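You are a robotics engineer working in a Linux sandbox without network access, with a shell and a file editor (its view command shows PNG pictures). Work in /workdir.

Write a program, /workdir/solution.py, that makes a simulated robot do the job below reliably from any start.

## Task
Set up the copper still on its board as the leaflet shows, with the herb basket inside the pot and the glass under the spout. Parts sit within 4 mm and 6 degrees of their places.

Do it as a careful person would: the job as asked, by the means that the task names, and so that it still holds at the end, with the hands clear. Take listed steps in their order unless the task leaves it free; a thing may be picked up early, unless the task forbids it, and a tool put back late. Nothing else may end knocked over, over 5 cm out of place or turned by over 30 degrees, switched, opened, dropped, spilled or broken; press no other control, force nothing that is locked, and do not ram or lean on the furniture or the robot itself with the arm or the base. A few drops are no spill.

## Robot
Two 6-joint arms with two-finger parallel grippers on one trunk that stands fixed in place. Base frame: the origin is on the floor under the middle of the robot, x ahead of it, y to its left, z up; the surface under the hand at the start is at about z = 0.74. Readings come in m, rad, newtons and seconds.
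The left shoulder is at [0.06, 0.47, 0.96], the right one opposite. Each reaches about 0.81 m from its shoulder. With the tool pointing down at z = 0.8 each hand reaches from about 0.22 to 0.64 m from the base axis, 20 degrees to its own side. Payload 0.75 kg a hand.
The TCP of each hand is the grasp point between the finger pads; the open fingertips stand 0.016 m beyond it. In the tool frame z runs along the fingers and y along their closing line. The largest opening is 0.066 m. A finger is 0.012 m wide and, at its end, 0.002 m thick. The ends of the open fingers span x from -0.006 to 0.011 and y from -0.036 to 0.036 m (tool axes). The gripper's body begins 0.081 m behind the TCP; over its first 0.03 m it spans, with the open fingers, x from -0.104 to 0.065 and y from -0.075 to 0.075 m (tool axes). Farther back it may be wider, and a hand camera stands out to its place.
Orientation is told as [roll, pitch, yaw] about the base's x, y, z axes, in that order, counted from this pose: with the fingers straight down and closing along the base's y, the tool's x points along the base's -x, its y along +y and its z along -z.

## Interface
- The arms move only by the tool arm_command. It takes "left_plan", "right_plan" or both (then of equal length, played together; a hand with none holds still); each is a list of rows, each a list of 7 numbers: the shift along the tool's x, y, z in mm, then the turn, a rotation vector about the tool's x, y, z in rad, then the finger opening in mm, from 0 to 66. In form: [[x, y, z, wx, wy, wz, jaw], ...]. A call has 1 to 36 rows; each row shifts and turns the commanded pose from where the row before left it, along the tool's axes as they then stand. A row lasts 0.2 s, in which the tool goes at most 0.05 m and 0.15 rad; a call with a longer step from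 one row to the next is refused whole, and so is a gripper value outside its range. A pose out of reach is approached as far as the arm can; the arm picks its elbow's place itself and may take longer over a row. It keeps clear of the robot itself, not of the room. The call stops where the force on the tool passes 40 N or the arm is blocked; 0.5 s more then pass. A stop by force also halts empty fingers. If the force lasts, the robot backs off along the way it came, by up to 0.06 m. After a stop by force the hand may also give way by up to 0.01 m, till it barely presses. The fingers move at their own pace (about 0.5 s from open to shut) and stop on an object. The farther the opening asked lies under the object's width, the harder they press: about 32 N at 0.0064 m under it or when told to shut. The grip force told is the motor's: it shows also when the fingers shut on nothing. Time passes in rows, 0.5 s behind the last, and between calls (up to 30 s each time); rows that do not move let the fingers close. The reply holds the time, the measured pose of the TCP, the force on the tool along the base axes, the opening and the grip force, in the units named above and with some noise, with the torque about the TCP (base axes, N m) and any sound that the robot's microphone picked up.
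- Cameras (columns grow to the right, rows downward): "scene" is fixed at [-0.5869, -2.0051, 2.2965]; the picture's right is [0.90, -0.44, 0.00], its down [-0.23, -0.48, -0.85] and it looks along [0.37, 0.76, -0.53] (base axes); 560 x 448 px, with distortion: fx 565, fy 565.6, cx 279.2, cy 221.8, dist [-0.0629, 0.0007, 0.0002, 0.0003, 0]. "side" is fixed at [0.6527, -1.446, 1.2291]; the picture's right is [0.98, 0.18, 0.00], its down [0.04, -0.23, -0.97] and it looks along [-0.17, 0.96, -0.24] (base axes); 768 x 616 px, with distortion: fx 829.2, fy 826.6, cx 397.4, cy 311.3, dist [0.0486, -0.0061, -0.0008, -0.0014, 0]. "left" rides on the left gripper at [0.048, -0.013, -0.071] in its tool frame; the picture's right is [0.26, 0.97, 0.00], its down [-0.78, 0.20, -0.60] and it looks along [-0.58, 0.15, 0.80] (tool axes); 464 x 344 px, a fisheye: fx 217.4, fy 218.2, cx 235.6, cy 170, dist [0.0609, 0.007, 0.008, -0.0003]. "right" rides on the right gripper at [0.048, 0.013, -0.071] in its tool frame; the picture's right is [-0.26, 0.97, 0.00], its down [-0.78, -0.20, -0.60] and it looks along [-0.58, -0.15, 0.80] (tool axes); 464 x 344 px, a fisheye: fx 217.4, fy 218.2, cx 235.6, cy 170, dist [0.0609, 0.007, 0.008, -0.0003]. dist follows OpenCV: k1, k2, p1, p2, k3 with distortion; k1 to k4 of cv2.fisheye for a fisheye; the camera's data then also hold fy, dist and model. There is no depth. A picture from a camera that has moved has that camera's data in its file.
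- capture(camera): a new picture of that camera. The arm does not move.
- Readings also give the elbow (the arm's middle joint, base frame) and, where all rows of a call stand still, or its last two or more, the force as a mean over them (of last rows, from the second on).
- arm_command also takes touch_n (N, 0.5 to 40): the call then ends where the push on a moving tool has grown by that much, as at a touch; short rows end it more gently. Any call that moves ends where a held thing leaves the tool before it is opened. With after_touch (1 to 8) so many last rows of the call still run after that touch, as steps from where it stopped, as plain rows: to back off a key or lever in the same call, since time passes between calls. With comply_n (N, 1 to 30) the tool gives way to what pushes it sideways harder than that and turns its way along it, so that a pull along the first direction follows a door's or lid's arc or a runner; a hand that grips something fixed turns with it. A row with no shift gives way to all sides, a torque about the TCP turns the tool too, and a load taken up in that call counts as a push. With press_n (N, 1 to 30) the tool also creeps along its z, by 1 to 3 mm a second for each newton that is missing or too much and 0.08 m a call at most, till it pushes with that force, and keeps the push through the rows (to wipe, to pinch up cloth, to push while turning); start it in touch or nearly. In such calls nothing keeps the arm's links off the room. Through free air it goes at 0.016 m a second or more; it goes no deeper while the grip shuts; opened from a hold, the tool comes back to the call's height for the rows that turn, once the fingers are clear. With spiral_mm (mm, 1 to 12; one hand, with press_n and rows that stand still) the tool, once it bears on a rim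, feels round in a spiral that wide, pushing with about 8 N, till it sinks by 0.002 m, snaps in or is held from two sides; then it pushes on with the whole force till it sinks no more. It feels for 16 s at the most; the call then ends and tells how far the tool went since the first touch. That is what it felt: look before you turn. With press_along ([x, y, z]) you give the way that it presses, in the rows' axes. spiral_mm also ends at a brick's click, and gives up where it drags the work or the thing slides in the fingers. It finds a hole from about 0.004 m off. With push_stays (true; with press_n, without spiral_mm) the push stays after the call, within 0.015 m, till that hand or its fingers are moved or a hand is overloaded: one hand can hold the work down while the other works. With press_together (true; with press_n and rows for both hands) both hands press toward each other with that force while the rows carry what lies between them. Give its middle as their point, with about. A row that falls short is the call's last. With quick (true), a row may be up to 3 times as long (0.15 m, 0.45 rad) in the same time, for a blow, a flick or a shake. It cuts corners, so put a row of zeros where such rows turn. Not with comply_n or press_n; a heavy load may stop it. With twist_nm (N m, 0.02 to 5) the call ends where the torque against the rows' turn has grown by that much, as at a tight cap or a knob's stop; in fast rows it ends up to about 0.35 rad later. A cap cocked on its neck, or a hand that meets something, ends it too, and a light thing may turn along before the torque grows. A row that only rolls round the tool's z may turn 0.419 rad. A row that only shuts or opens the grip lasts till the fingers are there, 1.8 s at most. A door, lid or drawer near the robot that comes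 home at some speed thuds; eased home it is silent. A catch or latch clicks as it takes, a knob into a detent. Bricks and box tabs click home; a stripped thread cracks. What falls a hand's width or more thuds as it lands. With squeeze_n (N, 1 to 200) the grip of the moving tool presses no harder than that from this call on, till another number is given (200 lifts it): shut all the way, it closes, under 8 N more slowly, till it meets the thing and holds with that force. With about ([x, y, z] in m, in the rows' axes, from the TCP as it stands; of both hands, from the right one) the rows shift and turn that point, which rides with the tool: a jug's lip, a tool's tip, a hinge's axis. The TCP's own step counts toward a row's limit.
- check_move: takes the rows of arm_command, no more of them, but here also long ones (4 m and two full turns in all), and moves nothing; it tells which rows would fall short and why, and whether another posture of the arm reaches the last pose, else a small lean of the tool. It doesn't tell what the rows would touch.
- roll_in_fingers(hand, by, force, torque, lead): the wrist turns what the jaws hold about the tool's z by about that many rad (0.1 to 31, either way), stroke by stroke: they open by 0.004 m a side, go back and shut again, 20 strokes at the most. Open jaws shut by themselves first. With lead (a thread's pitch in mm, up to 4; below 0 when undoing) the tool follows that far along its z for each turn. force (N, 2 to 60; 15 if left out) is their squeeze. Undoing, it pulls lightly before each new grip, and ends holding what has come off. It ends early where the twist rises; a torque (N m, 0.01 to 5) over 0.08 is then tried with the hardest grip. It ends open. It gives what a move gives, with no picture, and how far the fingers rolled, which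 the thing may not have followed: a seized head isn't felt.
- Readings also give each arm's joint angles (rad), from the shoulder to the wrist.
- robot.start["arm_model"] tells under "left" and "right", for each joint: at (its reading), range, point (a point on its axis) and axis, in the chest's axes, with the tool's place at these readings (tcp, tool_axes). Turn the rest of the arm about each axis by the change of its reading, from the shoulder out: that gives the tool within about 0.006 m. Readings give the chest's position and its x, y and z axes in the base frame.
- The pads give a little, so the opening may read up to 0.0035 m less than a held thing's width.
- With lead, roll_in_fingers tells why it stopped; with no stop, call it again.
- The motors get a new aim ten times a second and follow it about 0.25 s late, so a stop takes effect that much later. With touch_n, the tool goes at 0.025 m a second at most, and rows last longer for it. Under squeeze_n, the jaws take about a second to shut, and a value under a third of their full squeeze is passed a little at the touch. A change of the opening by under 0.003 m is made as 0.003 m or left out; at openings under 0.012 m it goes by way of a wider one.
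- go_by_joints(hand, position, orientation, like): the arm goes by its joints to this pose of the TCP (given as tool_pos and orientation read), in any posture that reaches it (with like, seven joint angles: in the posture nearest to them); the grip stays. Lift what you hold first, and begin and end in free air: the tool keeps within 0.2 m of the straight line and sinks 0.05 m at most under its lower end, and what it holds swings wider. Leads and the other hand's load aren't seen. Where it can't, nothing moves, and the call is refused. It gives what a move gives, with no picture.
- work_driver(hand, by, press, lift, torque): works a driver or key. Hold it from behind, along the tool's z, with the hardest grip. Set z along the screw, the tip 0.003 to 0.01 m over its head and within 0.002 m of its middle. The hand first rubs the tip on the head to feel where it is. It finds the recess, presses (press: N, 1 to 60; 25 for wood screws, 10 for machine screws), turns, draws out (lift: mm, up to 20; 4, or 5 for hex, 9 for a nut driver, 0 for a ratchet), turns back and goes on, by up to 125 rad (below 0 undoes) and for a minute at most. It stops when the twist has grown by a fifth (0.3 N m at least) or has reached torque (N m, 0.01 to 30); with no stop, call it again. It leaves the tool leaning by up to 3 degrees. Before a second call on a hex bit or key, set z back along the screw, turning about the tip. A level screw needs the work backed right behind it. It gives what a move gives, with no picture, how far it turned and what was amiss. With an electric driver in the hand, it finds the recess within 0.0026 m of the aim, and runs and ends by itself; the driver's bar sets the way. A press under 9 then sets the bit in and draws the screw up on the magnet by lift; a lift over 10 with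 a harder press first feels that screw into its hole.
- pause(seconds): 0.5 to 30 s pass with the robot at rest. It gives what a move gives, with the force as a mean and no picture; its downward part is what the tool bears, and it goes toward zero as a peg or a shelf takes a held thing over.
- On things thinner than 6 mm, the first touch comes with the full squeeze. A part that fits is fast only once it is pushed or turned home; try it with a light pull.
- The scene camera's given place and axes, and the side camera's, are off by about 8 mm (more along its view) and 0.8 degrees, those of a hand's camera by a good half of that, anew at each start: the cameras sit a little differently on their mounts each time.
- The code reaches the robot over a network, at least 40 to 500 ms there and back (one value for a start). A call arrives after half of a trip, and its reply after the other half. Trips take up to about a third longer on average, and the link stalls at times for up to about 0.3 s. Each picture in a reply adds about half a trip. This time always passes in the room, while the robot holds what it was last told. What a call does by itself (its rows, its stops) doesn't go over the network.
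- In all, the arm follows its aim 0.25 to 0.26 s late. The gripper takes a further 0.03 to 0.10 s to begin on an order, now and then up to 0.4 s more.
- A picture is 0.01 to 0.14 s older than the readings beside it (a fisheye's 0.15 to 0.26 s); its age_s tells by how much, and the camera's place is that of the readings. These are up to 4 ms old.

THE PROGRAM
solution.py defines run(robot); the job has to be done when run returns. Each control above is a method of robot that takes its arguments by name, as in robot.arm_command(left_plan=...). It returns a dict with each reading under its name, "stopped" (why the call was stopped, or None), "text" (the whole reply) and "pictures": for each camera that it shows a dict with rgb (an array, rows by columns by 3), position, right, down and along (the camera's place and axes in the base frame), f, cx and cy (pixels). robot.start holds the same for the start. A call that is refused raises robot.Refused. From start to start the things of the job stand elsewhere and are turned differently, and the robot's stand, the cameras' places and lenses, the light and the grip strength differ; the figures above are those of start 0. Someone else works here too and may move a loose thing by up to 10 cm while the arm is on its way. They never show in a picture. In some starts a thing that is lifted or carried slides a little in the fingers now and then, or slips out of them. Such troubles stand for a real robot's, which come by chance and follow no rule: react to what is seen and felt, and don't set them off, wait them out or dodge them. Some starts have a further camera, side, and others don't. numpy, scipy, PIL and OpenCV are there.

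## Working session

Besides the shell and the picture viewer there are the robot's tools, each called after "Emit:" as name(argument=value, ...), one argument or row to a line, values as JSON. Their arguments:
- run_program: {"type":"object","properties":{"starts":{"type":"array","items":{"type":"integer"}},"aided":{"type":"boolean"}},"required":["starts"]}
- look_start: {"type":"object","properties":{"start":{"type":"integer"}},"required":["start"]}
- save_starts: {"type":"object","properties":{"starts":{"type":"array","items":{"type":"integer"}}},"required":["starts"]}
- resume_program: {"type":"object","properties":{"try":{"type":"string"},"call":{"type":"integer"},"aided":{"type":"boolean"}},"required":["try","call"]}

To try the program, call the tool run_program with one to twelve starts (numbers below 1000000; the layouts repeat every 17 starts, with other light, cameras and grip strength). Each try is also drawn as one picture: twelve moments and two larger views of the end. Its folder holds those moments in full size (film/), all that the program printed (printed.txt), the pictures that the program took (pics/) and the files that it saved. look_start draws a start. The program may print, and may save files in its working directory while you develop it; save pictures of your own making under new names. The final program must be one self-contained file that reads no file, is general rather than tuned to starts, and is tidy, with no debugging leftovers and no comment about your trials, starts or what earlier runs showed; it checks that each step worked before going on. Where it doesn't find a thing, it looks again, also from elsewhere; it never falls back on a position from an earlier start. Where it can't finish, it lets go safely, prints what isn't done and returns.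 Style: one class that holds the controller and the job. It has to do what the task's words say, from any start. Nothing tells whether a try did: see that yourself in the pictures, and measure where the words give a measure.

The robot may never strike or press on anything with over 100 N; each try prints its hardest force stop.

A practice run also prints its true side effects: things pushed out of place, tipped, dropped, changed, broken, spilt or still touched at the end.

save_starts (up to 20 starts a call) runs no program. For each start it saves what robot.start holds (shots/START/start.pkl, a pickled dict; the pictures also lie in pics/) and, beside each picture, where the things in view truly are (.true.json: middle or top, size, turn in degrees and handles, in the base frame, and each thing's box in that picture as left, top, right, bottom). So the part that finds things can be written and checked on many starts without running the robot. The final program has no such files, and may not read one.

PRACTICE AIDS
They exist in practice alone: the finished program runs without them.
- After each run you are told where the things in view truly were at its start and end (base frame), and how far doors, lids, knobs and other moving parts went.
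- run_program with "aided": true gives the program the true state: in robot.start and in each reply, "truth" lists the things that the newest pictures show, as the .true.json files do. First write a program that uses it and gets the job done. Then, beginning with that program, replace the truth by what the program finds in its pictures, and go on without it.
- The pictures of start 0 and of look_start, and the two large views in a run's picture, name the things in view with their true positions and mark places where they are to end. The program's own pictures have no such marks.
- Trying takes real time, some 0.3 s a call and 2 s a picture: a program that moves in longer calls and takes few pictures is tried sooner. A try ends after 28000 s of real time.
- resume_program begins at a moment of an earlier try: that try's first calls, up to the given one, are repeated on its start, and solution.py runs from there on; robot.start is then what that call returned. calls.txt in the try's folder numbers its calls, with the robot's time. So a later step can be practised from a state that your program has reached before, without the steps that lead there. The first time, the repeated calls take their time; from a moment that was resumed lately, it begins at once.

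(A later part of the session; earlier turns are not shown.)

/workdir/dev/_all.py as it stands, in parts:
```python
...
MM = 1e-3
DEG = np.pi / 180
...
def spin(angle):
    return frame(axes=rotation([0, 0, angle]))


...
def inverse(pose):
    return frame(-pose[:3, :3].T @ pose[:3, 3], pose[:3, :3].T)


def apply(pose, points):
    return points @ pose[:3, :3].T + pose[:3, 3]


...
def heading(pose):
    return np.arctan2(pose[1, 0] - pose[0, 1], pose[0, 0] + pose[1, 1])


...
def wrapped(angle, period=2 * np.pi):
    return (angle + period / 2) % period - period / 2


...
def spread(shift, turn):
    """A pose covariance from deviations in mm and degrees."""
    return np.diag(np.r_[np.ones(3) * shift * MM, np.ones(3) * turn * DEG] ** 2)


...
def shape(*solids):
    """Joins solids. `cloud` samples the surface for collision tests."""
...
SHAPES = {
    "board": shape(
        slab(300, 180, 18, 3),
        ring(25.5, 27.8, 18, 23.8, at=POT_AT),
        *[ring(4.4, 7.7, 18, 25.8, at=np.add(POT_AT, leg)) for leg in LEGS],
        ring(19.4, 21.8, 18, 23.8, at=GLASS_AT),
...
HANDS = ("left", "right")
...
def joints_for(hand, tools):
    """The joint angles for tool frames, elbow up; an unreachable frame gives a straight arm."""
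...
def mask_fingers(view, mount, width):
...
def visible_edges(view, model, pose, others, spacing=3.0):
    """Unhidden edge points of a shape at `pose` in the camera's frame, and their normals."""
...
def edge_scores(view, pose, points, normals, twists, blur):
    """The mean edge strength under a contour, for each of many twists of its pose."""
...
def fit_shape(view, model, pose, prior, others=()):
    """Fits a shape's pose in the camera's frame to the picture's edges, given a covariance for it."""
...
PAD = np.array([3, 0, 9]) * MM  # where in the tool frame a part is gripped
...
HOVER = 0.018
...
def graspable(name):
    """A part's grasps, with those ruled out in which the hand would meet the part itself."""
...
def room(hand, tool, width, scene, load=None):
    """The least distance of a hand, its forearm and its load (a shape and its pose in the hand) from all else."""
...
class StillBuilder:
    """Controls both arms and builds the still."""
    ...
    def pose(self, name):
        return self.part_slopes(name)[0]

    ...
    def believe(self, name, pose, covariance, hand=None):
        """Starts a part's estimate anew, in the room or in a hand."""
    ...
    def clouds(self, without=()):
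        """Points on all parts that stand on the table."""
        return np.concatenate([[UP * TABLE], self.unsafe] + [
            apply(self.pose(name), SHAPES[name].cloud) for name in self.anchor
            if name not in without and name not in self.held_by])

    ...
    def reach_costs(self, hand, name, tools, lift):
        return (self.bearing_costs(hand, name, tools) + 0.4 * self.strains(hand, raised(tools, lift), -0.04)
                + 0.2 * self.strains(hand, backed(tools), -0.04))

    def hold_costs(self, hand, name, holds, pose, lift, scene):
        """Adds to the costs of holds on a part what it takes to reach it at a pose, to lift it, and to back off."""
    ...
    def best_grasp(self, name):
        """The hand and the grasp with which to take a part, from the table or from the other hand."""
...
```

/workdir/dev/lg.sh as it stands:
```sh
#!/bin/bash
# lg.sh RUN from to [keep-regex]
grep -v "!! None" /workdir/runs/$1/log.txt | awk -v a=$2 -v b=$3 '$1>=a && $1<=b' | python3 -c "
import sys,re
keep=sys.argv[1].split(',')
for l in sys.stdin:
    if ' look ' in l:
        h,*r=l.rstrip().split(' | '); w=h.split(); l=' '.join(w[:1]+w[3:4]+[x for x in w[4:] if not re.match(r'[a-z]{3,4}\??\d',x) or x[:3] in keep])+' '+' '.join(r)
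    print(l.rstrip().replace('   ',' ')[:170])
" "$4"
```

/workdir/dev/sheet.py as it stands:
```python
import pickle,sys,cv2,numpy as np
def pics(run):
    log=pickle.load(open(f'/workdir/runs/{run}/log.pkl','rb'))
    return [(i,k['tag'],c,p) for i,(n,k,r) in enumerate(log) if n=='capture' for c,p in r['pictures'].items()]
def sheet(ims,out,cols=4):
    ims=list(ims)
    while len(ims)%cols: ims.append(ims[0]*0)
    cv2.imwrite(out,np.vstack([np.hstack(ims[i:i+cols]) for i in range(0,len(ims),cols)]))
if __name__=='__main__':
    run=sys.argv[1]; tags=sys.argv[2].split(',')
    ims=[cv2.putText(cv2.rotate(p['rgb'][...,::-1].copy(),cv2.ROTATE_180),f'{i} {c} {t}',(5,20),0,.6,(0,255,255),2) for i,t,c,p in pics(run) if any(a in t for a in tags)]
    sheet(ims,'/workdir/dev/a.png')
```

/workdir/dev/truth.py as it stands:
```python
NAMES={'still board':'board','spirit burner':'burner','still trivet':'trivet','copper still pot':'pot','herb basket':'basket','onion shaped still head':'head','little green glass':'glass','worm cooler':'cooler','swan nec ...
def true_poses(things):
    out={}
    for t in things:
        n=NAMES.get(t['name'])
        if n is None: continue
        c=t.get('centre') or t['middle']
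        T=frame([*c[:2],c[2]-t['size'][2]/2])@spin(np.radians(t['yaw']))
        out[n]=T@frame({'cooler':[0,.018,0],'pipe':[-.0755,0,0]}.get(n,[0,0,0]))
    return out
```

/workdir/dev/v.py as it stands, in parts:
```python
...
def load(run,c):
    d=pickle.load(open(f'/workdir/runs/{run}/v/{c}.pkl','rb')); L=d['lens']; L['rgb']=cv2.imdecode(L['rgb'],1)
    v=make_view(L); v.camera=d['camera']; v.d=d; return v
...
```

View /workdir/dev/a.png

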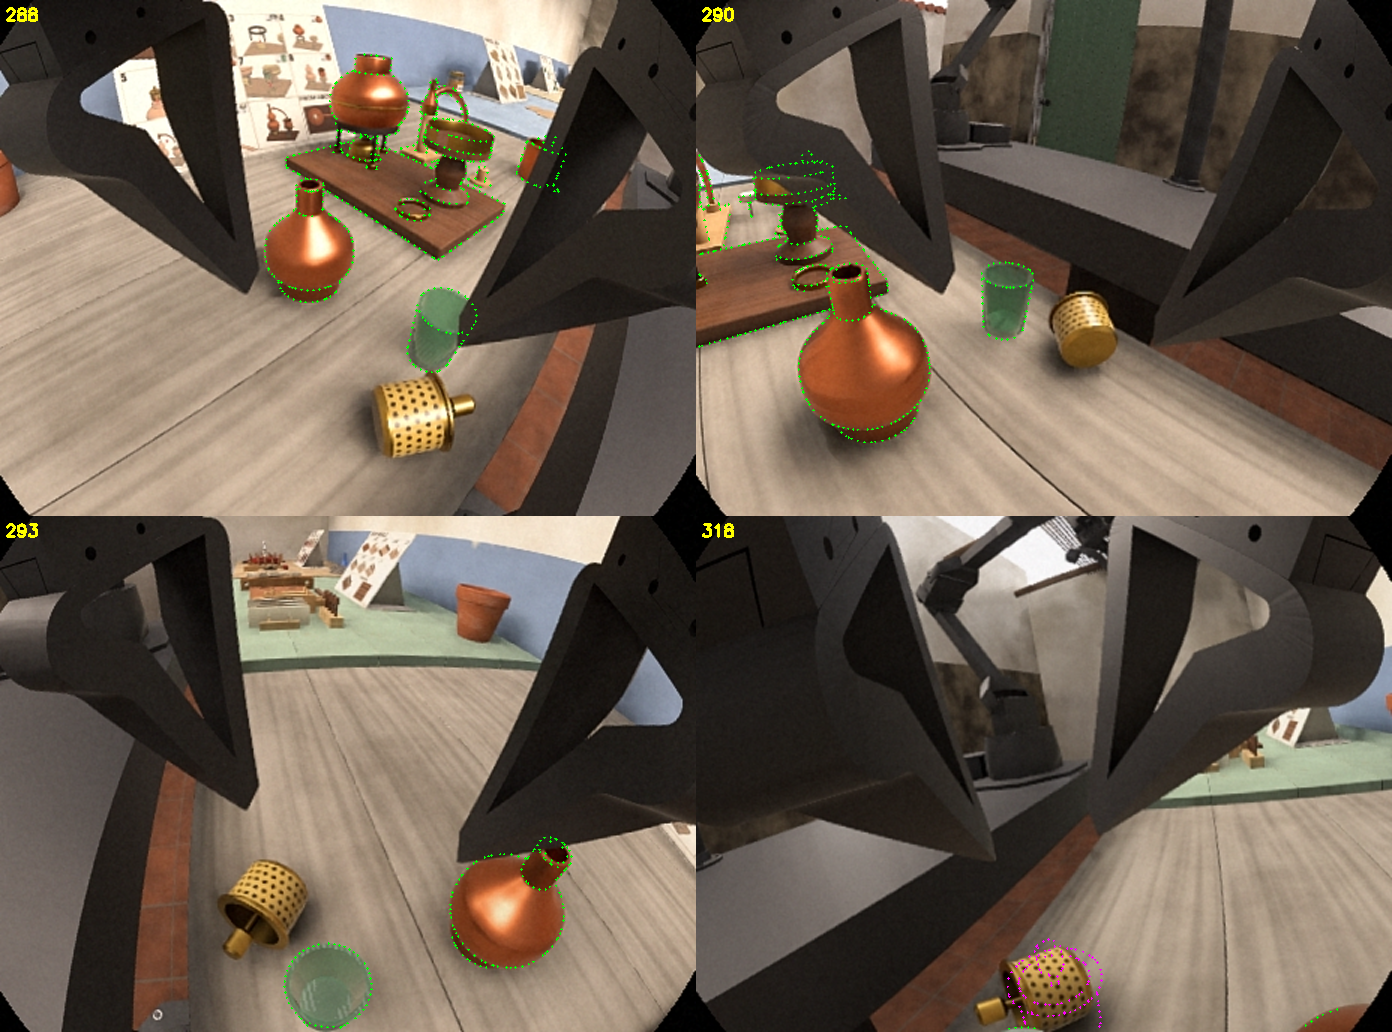

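```bash
cd /workdir/dev; export OMP_NUM_THREADS=1 OPENBLAS_NUM_THREADS=1; python v.py 024_start52 167:trivet:30:3 169:trivet:30:3 169n:trivet:30:3; cat > q2.py <<'EOF'
from lib import *
from v import load
def state(run,tag):
    B=StillBuilder.__new__(StillBuilder); D,n,T=pickle.load(open(f'/workdir/runs/{run}/st/{tag}.pkl','rb')); B.__dict__.update(D); B.__dict__.setdefault('dead_ends',Counter()); return B
def tl(T): return round(np.degrees(np.arccos(-T[2,2])))
if __name__=='__main__':
  for run,tag,call,n in (('024_start52','c174',169,'trivet'),('024_start49','c365',359,'head')):
    B=state(run,tag); P=load(run,call).d['poses'][n]; B.believe(n,P,spread(1,1)); print(n,P[:3,3],'axis',P[:3,2])
    part=graspable(n); scene=B.clouds([n])
    for h in HANDS:
        r=part.cost+B.reach_costs(h,n,P@part.frames,HOVER); c=B.hold_costs(h,n,(part.frames,part.opening,part.cost),P,HOVER,scene)
        print(h,len(c),'self-free',np.isfinite(part.cost).sum(),'reach',np.isfinite(r).sum(),'room',np.isfinite(c).sum())
        for i in np.argsort(c)[:min(6,np.isfinite(c).sum())]: print('   ',c[i].round(1),'part tilt',tl(part.frames[i]),'world',tl(P@part.frames[i]),apply(P@part.frames[i],PAD))
        for i in np.argsort(r)[:min(4,np.isfinite(r).sum())]: print('  r',r[i].round(1),'part tilt',tl(part.frames[i]),'world',tl(P@part.frames[i]),apply(P@part.frames[i],PAD),round(room(h,P@part.frames[i],part.opening[i],scene)*1e3,1))
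    try: print(B.best_grasp(n))
    except Failure as e: print(e)
EOF
python q2.py
```

```text
trivet [0.37 0.12 0.76] axis [-0.72  0.57  0.41]
left 1728 self-free 1002 reach 723 room 0
  r 0.1 part tilt 8 world 59 [0.3  0.12 0.78] -64.6
  r 0.1 part tilt 8 world 59 [0.3  0.12 0.78] -67.9
  r 0.1 part tilt 8 world 59 [0.3  0.12 0.77] -60.8
  r 0.1 part tilt 8 world 73 [0.31 0.11 0.8 ] -81.7
right 1728 self-free 1002 reach 0 room 0
no hand can bring the trivet to its place
head [0.77 0.04 0.79] axis [-0.83 -0.34 -0.45]
left 936 self-free 840 reach 0 room 0
right 936 self-free 840 reach 0 room 0
no hand can bring the head to its place
```

View /workdir/dev/a.png

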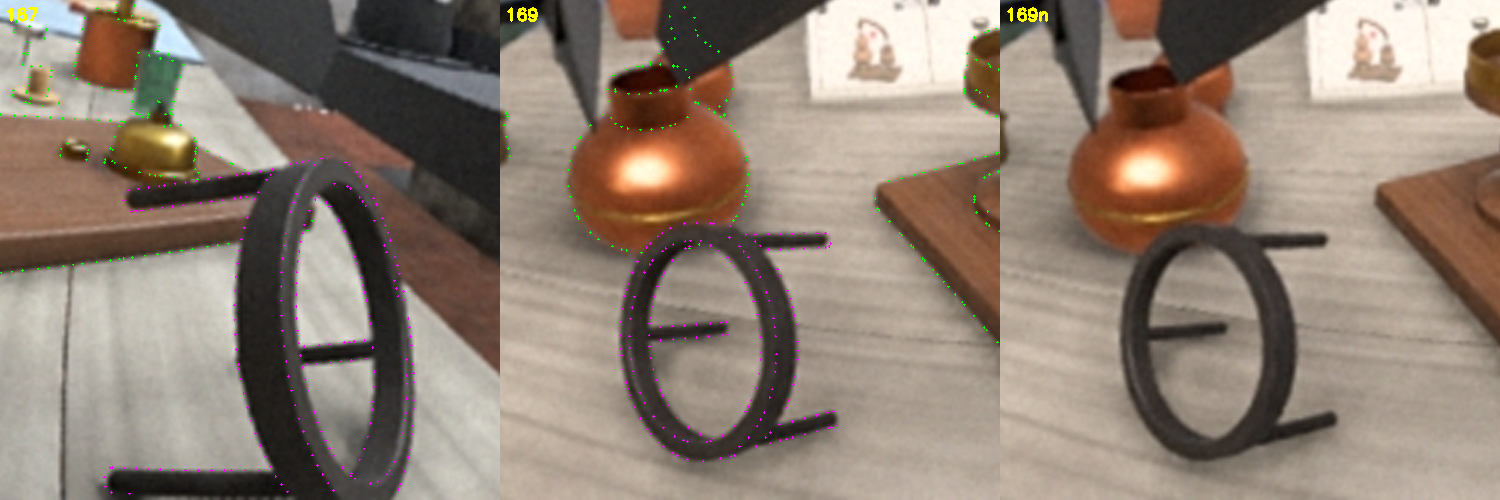

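```bash
cd /workdir; dev/lg.sh 024_start58 454 600 coo,boa | cut -c1-150
```

```text
454 r boar91 cool88 lean 0.1 true z740 tilt 0 d(8.0 1.3 0.5)
454 t1008 PICK left cooler tilt 75 at (0.0 0.0 90.0) from (34.0 -9.9 74.0) q (1.0 0.8 1.6 2.5 0.7 -2.7)
457 l cool78 lean 0.3 true z740 tilt 0 d(8.2 1.0 0.5)
460 l cool78 lean 0.2 true z740 tilt 0 d(8.3 1.1 0.4)
463 l cool85 lean 0.2 true z740 tilt 0 d(8.3 1.2 0.3)
464 t1032 jaw l 0 -> 17.5 F 33.1
466 l cool81 grip (-0.6 0.8 90.1) w17.5 lean 0.7 true z760 tilt 1 d(8.1 1.6 -0.6)
466 t1034 INSERT left cooler
469 l cool84 grip (-0.8 0.9 90.1) w17.5 seat (1.9 -1.0 35.0) yaw 0.4 lean 1.1 true z876 tilt 2 d(8.0 1.2 -0.5)
471 r boar83 cool76 grip (-0.6 0.7 89.9) w17.5 seat (1.8 -1.8 35.8) yaw 0.6 lean 1.3 true z876 tilt 2 d(9.0 -0.7 0.2)
471 t1054 watch az 56 dip 15 d 0.21
475 t1061  drive l 1 err (0.6 0.2 5.3) 0.5deg F(-3.7 1.2 -2.2)
476 l cool83 grip (-0.7 0.8 89.9) w17.5 seat (0.5 -0.2 29.4) yaw 0.4 lean 0.4 true z870 tilt 1 d(8.6 1.0 -0.1)
478 r boar85 cool78 grip (-0.7 0.8 89.9) w17.5 seat (1.2 -0.5 31.2) yaw 0.6 lean 0.4 true z870 tilt 1 d(8.4 0.6 0.7)
478 t1064 watch az 82 dip 18 d 0.32
482 l cool86 grip (-0.8 0.8 89.9) w17.5 seat (0.5 0.4 19.2) yaw 0.1 lean 0.0 true z860 tilt 1 d(8.4 1.6 -0.4)
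483 r boar91 cool72 grip (-0.8 0.8 89.9) w17.5 seat (0.8 0.6 19.5) yaw 0.2 lean 0.1 true z860 tilt 1 d(8.7 1.8 -0.1)
488 l cool85 grip (-0.8 0.8 89.9) w17.5 seat (0.8 -0.4 18.5) yaw 0.3 lean 0.4 true z858 tilt 2 d(8.6 1.7 -0.1)
489 r boar90 cool75 grip (-0.8 0.8 89.9) w17.5 seat (1.1 -0.6 18.6) yaw 0.3 lean 0.6 true z858 tilt 2 d(8.9 1.6 0.1)
494 l cool86 grip (-0.8 0.8 89.9) w17.5 seat (-0.8 0.8 17.8) yaw -0.0 lean 0.4 true z858 tilt 1 d(8.1 1.0 0.2)
495 r boar89 cool74 grip (-0.8 0.7 89.8) w17.5 seat (-0.4 0.7 18.0) yaw -0.5 lean 0.6 true z858 tilt 1 d(8.4 0.9 0.4)
500 l cool86 grip (-0.9 0.7 89.9) w17.5 seat (-1.6 0.3 17.3) yaw 0.0 lean 0.8 true z858 tilt 1 d(8.2 1.4 -0.2)
501 r boar88 cool76 grip (-0.9 0.7 89.8) w17.5 seat (-1.1 -0.0 17.5) yaw -0.1 lean 0.9 true z858 tilt 1 d(8.7 1.2 -0.0)
506 l cool86 grip (-0.9 0.7 89.9) w17.5 seat (-1.1 0.1 17.4) yaw -0.2 lean 0.9 true z858 tilt 2 d(7.8 1.3 -0.2)
507 r boar89 cool76 grip (-0.9 0.7 89.8) w17.5 seat (-0.6 -0.1 17.6) yaw -0.3 lean 1.0 true z858 tilt 2 d(8.2 1.1 -0.0)
507 t1098 LOWER left cooler
509 l cool86 grip (-0.9 0.6 90.2) w17.5 seat (-0.5 0.4 11.4) yaw 0.1 lean 1.2 true z852 tilt 2 d(8.4 1.6 -0.2)
510 r boar90 cool78 grip (-0.8 0.3 89.9) w17.5 seat (0.1 -0.1 11.8) yaw -0.3 lean 1.4 true z852 tilt 2 d(8.9 1.1 0.2)
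511 t1103  drive l 1 err (0.8 -0.1 8.0) 0.9deg F(3.7 -0.4 -4.0)
512 l cool85 grip (-0.8 0.4 90.2) w17.5 seat (-0.3 1.6 10.7) yaw 0.1 lean 1.1 true z850 tilt 1 d(7.6 1.8 0.1)
513 r boar88 cool78 grip (-0.7 0.1 90.0) w17.5 seat (0.3 1.1 11.0) yaw -0.1 lean 1.2 true z850 tilt 1 d(8.1 1.3 0.4)
515 l cool83 grip (-0.8 0.3 90.1) w17.5 seat (0.2 1.5 22.4) yaw -0.1 lean 1.0 true z862 tilt 1 d(8.0 1.7 -0.1)
517 r boar81 cool78 grip (-0.9 0.2 90.1) w17.5 seat (0.1 0.5 23.9) yaw 0.1 lean 1.1 true z864 tilt 1 d(7.9 0.7 0.4)
517 t1110 watch az 26 dip 30 d 0.32
519 l cool81 grip (-0.9 0.2 90.2) w17.5 seat (0.0 -0.6 19.8) yaw 0.3 lean 0.4 true z860 tilt 1 d(8.9 1.5 0.3)
520 r boar80 cool75 grip (-1.0 0.2 90.1) w17.5 seat (0.4 -1.0 19.9) yaw 0.4 lean 0.6 true z860 tilt 1 d(9.2 1.2 0.4)
522 l cool82 grip (-0.9 0.1 90.1) w17.5 seat (0.0 -0.0 17.6) yaw 0.1 lean 0.7 true z858 tilt 1 d(8.9 1.1 0.0)
523 r boar83 cool75 grip (-0.9 0.1 90.1) w17.5 seat (0.2 -0.2 17.7) yaw -0.2 lean 0.8 true z858 tilt 1 d(9.0 1.0 0.1)
523 t1115 LOWER left cooler
525 l cool83 grip (-0.9 0.3 90.2) w17.5 seat (0.0 0.6 11.6) yaw -0.0 lean 0.6 true z852 tilt 2 d(8.9 1.8 0.0)
526 r boar82 cool68 grip (-1.0 0.2 90.1) w17.5 seat (0.2 0.1 11.5) yaw -0.0 lean 1.0 true z852 tilt 2 d(9.0 1.3 -0.1)
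527 t1120  drive l 1 err (-0.0 -0.1 7.1) 0.7deg F(2.3 -1.0 -2.2)
528 l cool87 grip (-0.9 0.2 90.2) w17.5 seat (-0.1 1.4 10.0) yaw 0.2 lean 0.4 true z850 tilt 1 d(8.8 1.6 -0.5)
529 r boar80 cool72 grip (-0.9 0.1 90.1) w17.5 seat (0.3 1.0 10.1) yaw 0.3 lean 0.6 true z850 tilt 1 d(9.2 1.2 -0.5)
531 l cool86 grip (-0.8 0.3 90.1) w17.5 seat (-0.4 1.0 21.6) yaw 0.1 lean 0.4 true z862 tilt 1 d(8.5 1.2 0.0)
533 r boar90 cool86 grip (-0.8 0.1 89.9) w17.5 seat (0.5 0.6 23.7) yaw -0.5 lean 0.7 true z862 tilt 1 d(9.4 0.8 1.1)
533 t1128 watch az 82 dip 18 d 0.32
537 l cool85 grip (-0.8 0.3 90.0) w17.5 seat (-0.6 -0.1 20.1) yaw -0.1 lean 0.3 true z860 tilt 1 d(8.3 2.1 0.5)
538 r boar91 cool81 grip (-0.7 0.2 89.9) w17.5 seat (-0.3 -0.2 20.3) yaw 0.0 lean 0.3 true z860 tilt 1 d(8.6 2.0 0.7)
538 t1133 LOWER left cooler
540 l cool85 grip (-0.8 0.1 90.2) w17.5 seat (-0.1 1.1 11.6) yaw 0.3 lean 0.5 true z852 tilt 1 d(7.8 1.3 0.1)
541 r boar92 cool77 grip (-0.7 -0.2 90.0) w17.5 seat (0.3 0.7 12.0) yaw 0.3 lean 0.7 true z852 tilt 1 d(8.2 0.9 0.4)
543 l cool84 grip (-0.8 0.1 90.1) w17.5 seat (-1.2 1.1 3.0) yaw 0.0 lean 0.7 true z842 tilt 1 d(7.7 2.3 0.5)
544 r boar91 cool66 grip (-1.0 0.1 90.0) w17.5 seat (-0.2 0.7 3.2) yaw -7.1 lean 0.4 true z844 tilt 1 d(7.6 0.9 -0.4)
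546 l cool85 grip (-0.9 0.3 90.1) w17.5 seat (-0.9 1.5 23.3) yaw -7.0 lean 0.2 true z864 tilt 1 d(7.9 1.7 -0.3)
546 t1141 FAIL in insert Failure('the cooler does not go into its seat')
546 t1141 FAIL in advance Failure('the cooler does not go into its seat')
546 t1141 RECOVER
547 t1143 jaw l 0 -> 17.5 F 33.1
548 t1144 jaw r 66 -> 65.5 F 0.0
549 t1150 SET_DOWN left cooler
552 t1173  drive l 4 err (2.6 -4.3 4.6) 2.0deg F(-2.5 3.0 -2.3)
553 l cool87 grip (-0.8 0.2 90.3) w17.5 lean 1.0 true z763 tilt 2 d(9.0 1.2 -0.7)
558 l cool84 grip (-0.7 0.2 90.3) w17.5 lean 0.2 true z744 tilt 1 d(8.6 0.9 0.0)
559 t1182 LET_GO left cooler
560 t1184 jaw l 32 -> 31.6 F 0.0
561 l cool86 lean 0.9 true z740 tilt 0 d(7.2 0.3 0.4)
562 t1186 INSPECT cooler
563 l cool77 lean 1.5 true z740 tilt 0 d(7.5 -0.1 0.6)
563 t1186 PICK left cooler tilt 81 at (0.0 0.0 90.0) from (48.1 30.1 74.0) q (0.9 0.8 1.9 -1.6 1.4 2.7)
565 l cool78 lean 1.5 true z740 tilt 0 d(7.3 -0.1 0.6)
567 l cool88 lean 1.5 true z740 tilt 0 d(7.3 -0.1 0.6)
572 l cool85 lean 1.4 true z740 tilt 0 d(7.4 -0.0 0.6)
573 t1202 jaw l 0 -> 17.5 F 33.0
575 l cool84 grip (0.1 -0.5 89.1) w17.5 lean 0.4 true z759 tilt 1 d(8.7 1.2 -0.1)
575 t1203 INSERT left cooler
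579 l cool89 grip (0.1 -0.4 89.1) w17.5 seat (1.6 -2.8 32.8) yaw 0.1 lean 1.0 true z874 tilt 1 d(8.7 0.7 -0.8)
581 r boar83 cool72 grip (0.1 -0.5 89.0) w17.5 seat (1.2 -3.1 33.8) yaw 4.5 lean 0.9 true z872 tilt 1 d(8.3 0.4 1.2)
581 t1234 watch az 56 dip 15 d 0.21
586 l cool86 grip (0.1 -0.4 89.0) w17.5 seat (1.3 -0.1 25.0) yaw 0.0 lean 0.3 true z864 tilt 1 d(8.8 2.3 0.4)
588 r boar88 cool82 grip (0.0 -0.4 89.0) w17.5 seat (1.7 -0.5 26.3) yaw 1.4 lean 0.4 true z866 tilt 1 d(9.2 0.8 0.7)
588 t1244 watch az 82 dip 18 d 0.32
591 l cool84 grip (0.0 -0.4 89.0) w17.5 seat (-0.1 0.9 19.4) yaw 0.2 lean 0.1 true z858 tilt 0 d(8.0 2.2 0.8)
592 r boar90 cool77 grip (0.0 -0.5 89.0) w17.5 seat (0.1 0.8 19.7) yaw 0.3 lean 0.1 true z860 tilt 0 d(8.2 2.1 0.1)
597 l cool86 grip (0.0 -0.5 89.0) w17.5 seat (0.6 1.1 18.1) yaw 0.3 lean 0.5 true z858 tilt 1 d(8.8 1.3 0.5)
598 r boar91 cool81 grip (0.0 -0.6 89.0) w17.5 seat (0.7 0.9 18.3) yaw 0.5 lean 0.6 true z858 tilt 1 d(8.9 1.2 0.7)
```

```bash
cd /workdir/dev; export OMP_NUM_THREADS=1 OPENBLAS_NUM_THREADS=1; python v.py 024_start58 471:cooler:20:4 489:cooler:20:5 517:cooler:20:5 471n:cooler:20:4 489n:cooler:20:5 517n:cooler:20:5; cd ..; dev/lg.sh 024_start58 600 770 coo | grep -v "jaw\|drive" | awk '/ r / || !/ l /' | sed 's/grip ([^)]*) w[0-9.]*//; s/true.*//' | cut -c1-100
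```

```text
604 r cool80  seat (0.0 0.5 16.8) yaw 0.0 lean 0.9 
604 t1262 LOWER left cooler
607 r cool71  seat (-0.6 0.5 9.0) yaw -7.5 lean 1.1 
611 r cool71  seat (-2.1 -0.3 22.4) yaw 1.4 lean 1.7 
611 t1271 watch az 26 dip 30 d 0.32
614 r cool73  seat (-0.2 0.1 19.8) yaw -0.5 lean 0.3 
614 t1274 LOWER left cooler
617 r cool70  seat (0.4 0.5 9.0) yaw 0.2 lean 0.4 
620 r cool71  seat (0.1 0.1 8.7) yaw -0.3 lean 0.5 
624 r cool82  seat (-0.3 -0.9 22.0) yaw -1.2 lean 0.6 
624 t1286 watch az 82 dip 18 d 0.32
630 r cool75  seat (-0.5 -0.1 18.5) yaw -0.3 lean 0.4 
630 t1293 LOWER left cooler
633 r cool74  seat (-0.7 0.9 8.8) yaw 0.1 lean 0.6 
636 r cool73  seat (-0.6 1.2 3.8) yaw -7.3 lean 0.5 
638 t1301 FAIL in insert Failure('the cooler does not go into its seat')
638 t1301 FAIL in advance Failure('the cooler does not go into its seat')
638 t1301 RECOVER
641 t1310 INSERT left cooler
645 r cool73  seat (-0.9 -0.0 32.6) yaw 4.9 lean 0.2 
645 t1320 watch az 56 dip 15 d 0.21
650 r cool85  seat (0.1 0.5 25.0) yaw 1.8 lean 0.1 
650 t1328 watch az 82 dip 18 d 0.32
653 r cool84  seat (0.2 1.4 19.3) yaw 0.2 lean 0.1 
659 r cool82  seat (-0.3 0.2 17.9) yaw -0.1 lean 0.1 
659 t1337 LOWER left cooler
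662 r cool75  seat (-0.0 -0.0 10.1) yaw -7.3 lean 0.3 
665 r cool71  seat (-0.7 -0.1 4.8) yaw 7.2 lean 0.3 
669 r cool77  seat (-2.1 -1.0 24.0) yaw 6.3 lean 0.4 
669 t1351 watch az 26 dip 30 d 0.32
675 r cool78  seat (1.8 0.6 20.8) yaw 0.4 lean 0.6 
680 r cool78  seat (-0.5 -0.3 18.6) yaw 2.9 lean 0.7 
686 r cool78  seat (0.8 0.4 19.0) yaw 1.5 lean 0.9 
692 r cool77  seat (0.5 -0.2 18.7) yaw -4.3 lean 1.1 
697 r cool79  seat (-0.8 0.3 17.9) yaw 0.4 lean 1.0 
703 r cool79  seat (-0.1 0.7 17.6) yaw 2.3 lean 0.9 
707 t1397 LOWER left cooler
710 r cool71  seat (0.7 -0.5 10.1) yaw -1.3 lean 1.2 
713 r cool76  seat (0.7 1.1 2.5) yaw -0.4 lean 1.1 
716 r cool72  seat (1.2 0.9 1.2) yaw 2.2 lean 1.3 
716 t1405 LET_GO left cooler
719 t1410 INSPECT cooler
721 r cool66 seat (0.4 1.1 -0.0) yaw 3.0 lean 0.9 
721 t1410 ===== pipe wall 1628
721 t1410 PICK right pipe tilt 83 at (52.0 0.0 116.8) from (61.7 -9.7 75.2) q (0.8 1.0 1.2 -1.7 1.2 
725 r lean 0.2 
727 r lean 0.3 
729 r lean 0.3 
732 r lean 0.3 
735 t1446  MOVED rest (0.0 -4.0 0.0) yaw 0.0 tilt 0
735 r  lean 2.4 
735 t1446 INSERT right pipe
740 r  seat (-0.4 -0.3 28.5) yaw 0.3 lean 0.4 
742 t1487 watch az -70 dip 30 d 0.17
747 r  seat (1.5 0.9 30.3) yaw -0.1 lean 0.6 
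749 t1501 watch az 4 dip 15 d 0.26
752 r  seat (0.5 0.3 20.6) yaw -0.1 lean 0.1 
753 t1504 LOWER right pipe
755 r  seat (-1.0 -0.4 12.7) yaw 0.2 lean 0.1 
758 r  seat (-0.6 -0.5 2.9) yaw -0.2 lean 0.4 
761 r  seat (0.5 0.3 1.7) yaw 0.0 lean 0.4 
762 t1512 LET_GO right pipe
764 r seat (-0.7 0.3 -0.2) yaw -0.0 lean 0.6 
765 t1517 INSPECT pipe
766 r seat (-0.5 -0.0 0.2) yaw 0.2 lean 0.5 
767 t1517 ===== thermometer wall 1743
767 t1517 PICK right thermometer tilt 68 at (0.0 0.0 36.5) from (51.8 -38.7 74.0) q (-0.2 0.8 1.9 1.
770 r lean 0.1 
```

View /workdir/dev/a.png

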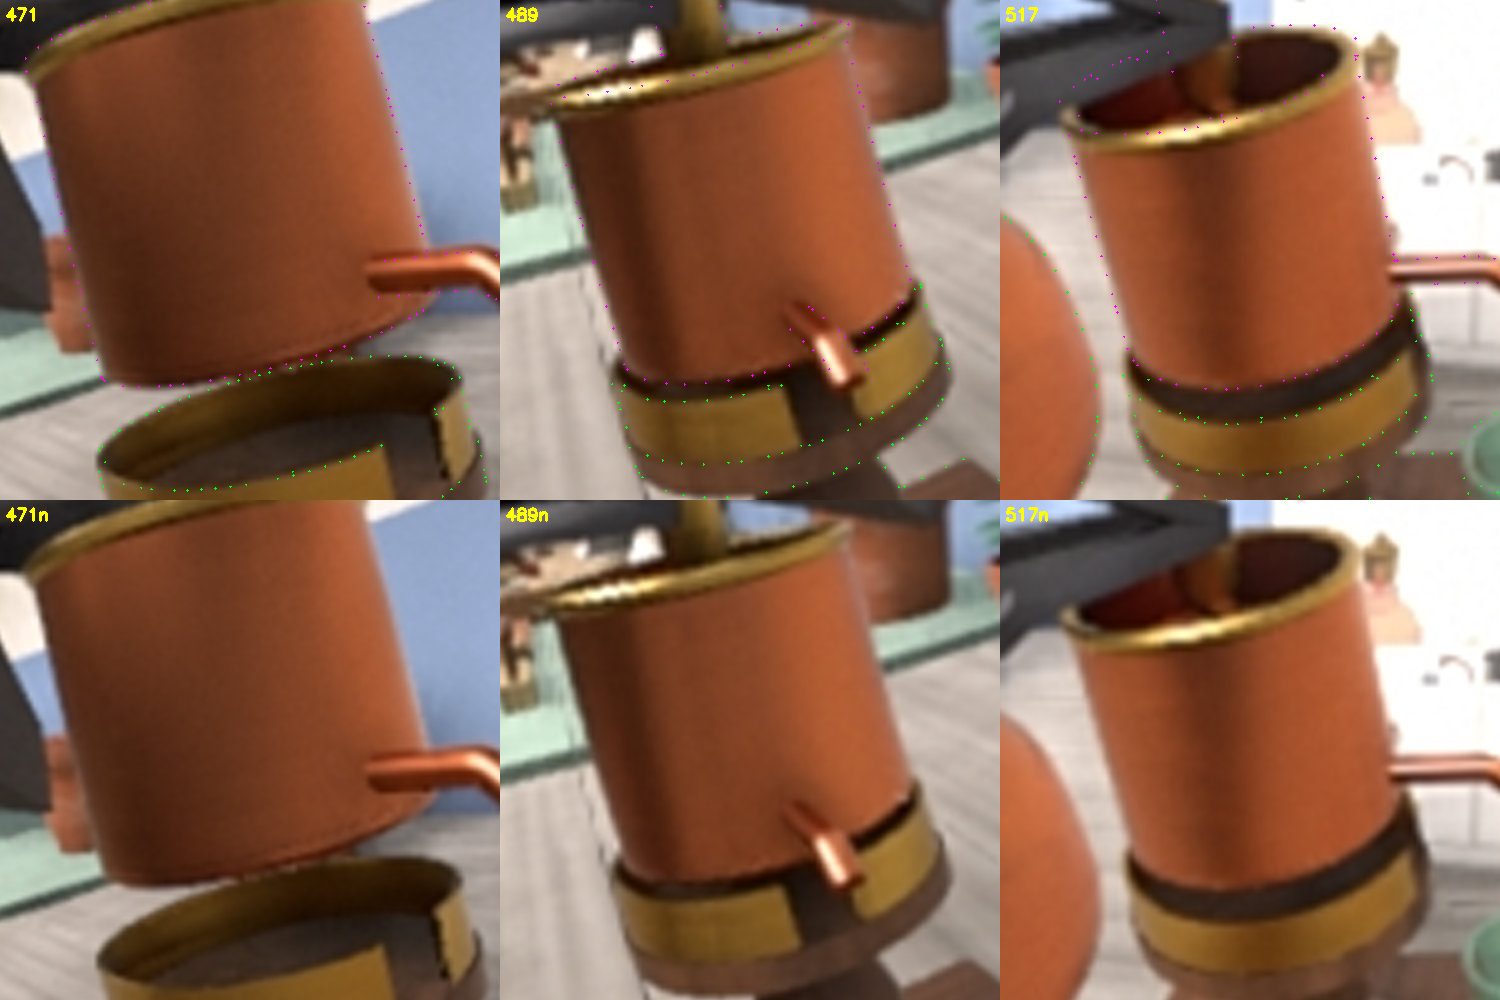

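```bash
cd /workdir/dev; export OMP_NUM_THREADS=1 OPENBLAS_NUM_THREADS=1; cat > q3.py <<'EOF'
from q2 import *
import os
def curve_of(v,pose,others,step=2.5*DEG,reach=15*DEG):
    name='cooler'; angles=np.arange(-reach,reach+1e-6,step); scores=np.zeros(len(angles)); thin=shape(*SHAPES[name].solids[2:]); local=inverse(v.camera)@pose
    fit=fit_shape(v,shape(SHAPES[name].solids[0]),local,spread([3,3,2],[.5,.5,.01]),others)
    if not fit or fit.support<.45: return scores
    for i,a in enumerate(angles):
        T=fit.pose@spin(a); p,n=visible_edges(v,thin,T,others+[(shape(SHAPES[name].solids[0]),fit.pose,MM)],2.0)
        if len(p): scores[i]=len(p)*(edge_scores(v,T,p,n,np.zeros((1,6)),1.3)[0]-.3)
    return scores
if __name__=='__main__':
  run=sys.argv[1]
  for c in map(int,sys.argv[2:]):
    v=load(run,c); d=v.d; mask_fingers(v,d['mount'],d['width'][d['hand']]); P=d['poses']['cooler']; t=d['truth']; ty=t['cooler'][0]['yaw']-t['board'][0]['yaw']; ey=np.degrees(wrapped(heading(P)-heading(d['poses']['board'])))
    others=[(SHAPES[m],inverse(v.camera)@Q,MM) for m,Q in d['poses'].items() if m!='cooler']
    print(c,'true',ty,'est %.1f'%ey,'z%.0f'%((P[2,3]-d['poses']['board'][2,3])*1e3-100),np.round(curve_of(v,P@spin((ty-ey)*DEG),others)).astype(int))
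EOF
python q3.py 024_start58 471 478 489 507 510 513 517 526 529 538 541 544 581 588 604 607 611 614 617 624 633 636 645 662 665 680 692 713 716
```

```text
471 true 0.0 est 0.6 z36 [-3 -3  1  3  6 12 15 13  7  4  1 -1 -3]
478 true 0.0 est 0.6 z31 [-4 -4 -3 -1  1  1  4 -3 -1 -3 -3 -4 -3]
489 true -1.0 est 0.3 z19 [-5 -3 -3 -2  2  3  4  2  1 -1 -5 -5 -5]
507 true -1.0 est -0.3 z17 [-5 -3 -4 -2  3  1  3  1 -1 -1 -4 -5 -6]
510 true -1.0 est -0.3 z12 [-4 -1 -4  0  2  2  2  0  1 -1 -4 -5 -4]
513 true -1.0 est -0.1 z11 [-4  1 -3  1  1  2  5  2  0 -3 -5 -5 -6]
517 true -1.0 est 0.1 z24 [ 0  3  4  8  8  9 13 13 12  9  7  3  3]
526 true -1.0 est -0.0 z11 [ 2  5  7  7  6 10 12 11 10 10  7  3  3]
529 true -1.0 est 0.3 z10 [ 4  8  6  8  6  8 14 14 10  8  3  2  3]
538 true -1.0 est 0.0 z20 [-5 -4 -2 -2  1  2  4  1 -1 -2 -5 -6 -6]
541 true -1.0 est 0.3 z12 [-4  0 -3  0  4  1  3  2  0  0 -1 -4 -5]
544 true -1.0 est -7.1 z3 [-3  2 -2  4  7  1  2  1  1 -3 -5 -5 -6]
581 true 6.0 est 4.5 z34 [-1  1  3  8 10 16 16 14 11  5  3  2  1]
588 true 1.0 est 1.4 z26 [-4 -4 -4 -1  1  3  3  0 -1 -2 -5 -4 -4]
604 true 0.0 est 0.0 z17 [-4 -2 -2  3  2  3  3 -1 -2 -4 -6 -6 -5]
607 true 0.0 est -7.5 z9 [-4  1 -3  5  4  2  4  1  0 -2 -4 -4 -5]
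611 true 0.0 est 1.4 z22 [ 1  3  4  3  5 10 14 13 11  9  6  3  2]
614 true -2.0 est -0.5 z20 [-1  6  5  5  2  6 14 13 10  7  2  1  2]
617 true -2.0 est 0.2 z9 [-2  4 10  8  4  4  8 13 11  9  6  1  1]
624 true -2.0 est -1.2 z22 [-5 -4 -4 -3  1  2  3  1  0 -3 -5 -6 -5]
633 true 0.0 est 0.1 z9 [-4  2 -3  4  6  1  4  4  1 -2 -3 -5 -5]
636 true 0.0 est -7.3 z4 [-2  2 -3  7  4  1  3  1  1 -4 -5 -7 -7]
645 true 7.0 est 4.9 z32 [-1 -1  1  8 14 17 15 10  4  4  2  3  2]
662 true 0.0 est -7.3 z10 [-2  0 -3  5  3  3  4  4  2 -2 -3 -5 -6]
665 true 7.0 est 7.2 z5 [-1 -1 -2  2  3  6  5  4  0  0 -3 -6 -6]
680 true 0.0 est 2.9 z19 [ 1  7  7  6  5  7 12 12  9  6  3  1  2]
692 true -5.0 est -4.3 z19 [-1  2  4  6  6  7 12 10 11  9  5  1  1]
713 true -2.0 est -0.4 z2 [ 1  4  6  7  6  9 12 12 12  8  3  0  3]
716 true -2.0 est 2.2 z1 [ 1  3  3  6  9  7  6  9 12 10  7  2  1]
```

```bash
cd /workdir/dev; export OMP_NUM_THREADS=1 OPENBLAS_NUM_THREADS=1; python - <<'EOF'
from lib import *
D=pickle.load(open('/workdir/runs/024_start58/st/drives.pkl','rb'))
np.set_printoptions(precision=0)
for d in D:
    if d['load']=='cooler' and not d['learn'] and d['pace']==.2 and 'q1' in d:
        aim=joints_for(d['hand'],d['cmd'])
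        print(d['n'],'want',(d['want']-d['q0'])*1e3,'got',(d['q1']-d['q0'])*1e3,'lag+',d['lag'][0]*1e3,'lag-',d['lag'][1]*1e3,'F',np.array(d['F']))
print(d['q0']*100)
EOF
```

```text
449 want [ -0.   5.  11.  -0. -16.   5.] got [  1.   7.   8.  -0. -18.  11.] lag+ [0. 3. 6. 1. 1. 6.] lag- [ 1.  1.  5. -7. -2. -3.] F [ 2.  2. -4.]
507 want [  1.  14.   3.  33.   4. -34.] got [  1.  10.   3.  37.   6. -39.] lag+ [ 3. -6.  5. -1. -5. -7.] lag- [  2.  -3.   7. -11.  -1.  -7.] F [-2. -0. -5.]
510 want [  2.  13.   6.  38.   5. -39.] got [  2.   3.   5.  50.   8. -48.] lag+ [ 3. -6.  5. -1. -5. -7.] lag- [  2.  -3.   7. -11.  -1.  -7.] F [ 4. -0. -4.]
523 want [  1.  13.   5.  30.   8. -32.] got [  1.   9.   6.  35.  11. -37.] lag+ [  2.  -7.   4. -12.  -7.  -4.] lag- [  2.  -3.   7. -14.  -3.   2.] F [ 7. -5. -6.]
526 want [  1.  14.   3.  24.   9. -26.] got [  2.   3.   5.  32.   9. -33.] lag+ [  2.  -7.   4. -12.  -7.  -4.] lag- [  2.  -3.   7. -14.  -3.   2.] F [ 2. -1. -2.]
538 want [ -1.  20.   2.  27.  14. -32.] got [ -1.  13.   3.  23.   9. -30.] lag+ [  4.  -7.   6. -14.  -7.  -5.] lag- [  2.  -3.   9. -14.  -5.   2.] F [ 6. -4. -4.]
541 want [ -1.  16.  -1.  11.  14. -17.] got [ 0. 13.  0.  4.  8. -9.] lag+ [  4.  -7.   6. -14.  -7.  -5.] lag- [  2.  -3.   9. -14.  -5.   2.] F [ 0.  0. -5.]
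558 want [ 1. 10.  1.  3.  1. 12.] got [ 1. 10.  6. -2.  7. 16.] lag+ [ 1. -1.  6. 23. -3. -4.] lag- [ 1. -3. -4.  7. -3.  0.] F [-3.  1. -5.]
604 want [  1.  13.   0.  16.   6. -19.] got [  2.  12.   1.   9.   3. -12.] lag+ [  3.  -8.  12. -15.  -6.  -4.] lag- [  4.  -0.  10. -14.  -1.   4.] F [-0. -0. -3.]
614 want [  3.  16.   6.  36.   3. -38.] got [  2.  18.   3.  32.   6. -35.] lag+ [  3.  -6.  12. -15.  -6.  -4.] lag- [  3.  -0.   8. -15.  -1.   3.] F [ 5. -3. -3.]
617 want [  0.  10.  -1.   7.   7. -11.] got [-1.  2. -0.  3.  9. -3.] lag+ [  3.  -6.  12. -15.  -6.  -4.] lag- [  3.  -0.   8. -15.  -1.   3.] F [-4.  3. -2.]
630 want [  1.  15.   3.  28.   4. -30.] got [  1.  14.   5.  24.   4. -29.] lag+ [  3.  -7.  10. -17.  -2.  -0.] lag- [  1.  -3.  10. -19.  -2.   2.] F [ 3. -1. -4.]
633 want [ 0. 13. -7.  4.  5. -6.] got [-1. 10. -3.  4.  8. -8.] lag+ [  3.  -7.  10. -17.  -2.  -0.] lag- [  1.  -3.  10. -19.  -2.   2.] F [-7.  1. -2.]
659 want [  1.  16.   0.  19.   7. -23.] got [  0.  15.  -2.  17.   7. -20.] lag+ [  3.  -7.   7. -16.  -6.  -2.] lag- [  4.  -4.   9. -14.  -3.   5.] F [ 4. -2. -4.]
662 want [  47.  -23.   71.  277.  -84. -221.] got [  46.  -25.   68.  265.  -79. -216.] lag+ [  3.  -7.   7. -16.  -6.  -2.] lag- [  4.  -4.   9. -14.  -3.   5.] F [ 5. -2. -4.]
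707 want [  1.  16.  -2.  13.   7. -18.] got [  2.  17.  -5.  16.   9. -19.] lag+ [  4.  -6.   8. -18.  -7. -14.] lag- [ 4. -3.  8. -8. -4.  4.] F [-3. -0. -4.]
710 want [  7.   1.  22.  51. -10. -48.] got [  6.   2.  23.  52.  -7. -53.] lag+ [  4.  -6.   8. -18.  -7. -14.] lag- [ 4. -3.  8. -8. -4.  4.] F [ 1. -1. -5.]
713 want [  5.   4.   6.  23.  -4. -21.] got [  4.  -0.   6.  21.  -3. -21.] lag+ [  4.  -6.   8. -18.  -7. -14.] lag- [ 4. -3.  8. -8. -4.  4.] F [ 6. -3. -3.]
[  34.   69.  115.  114.  117. -162.]
```

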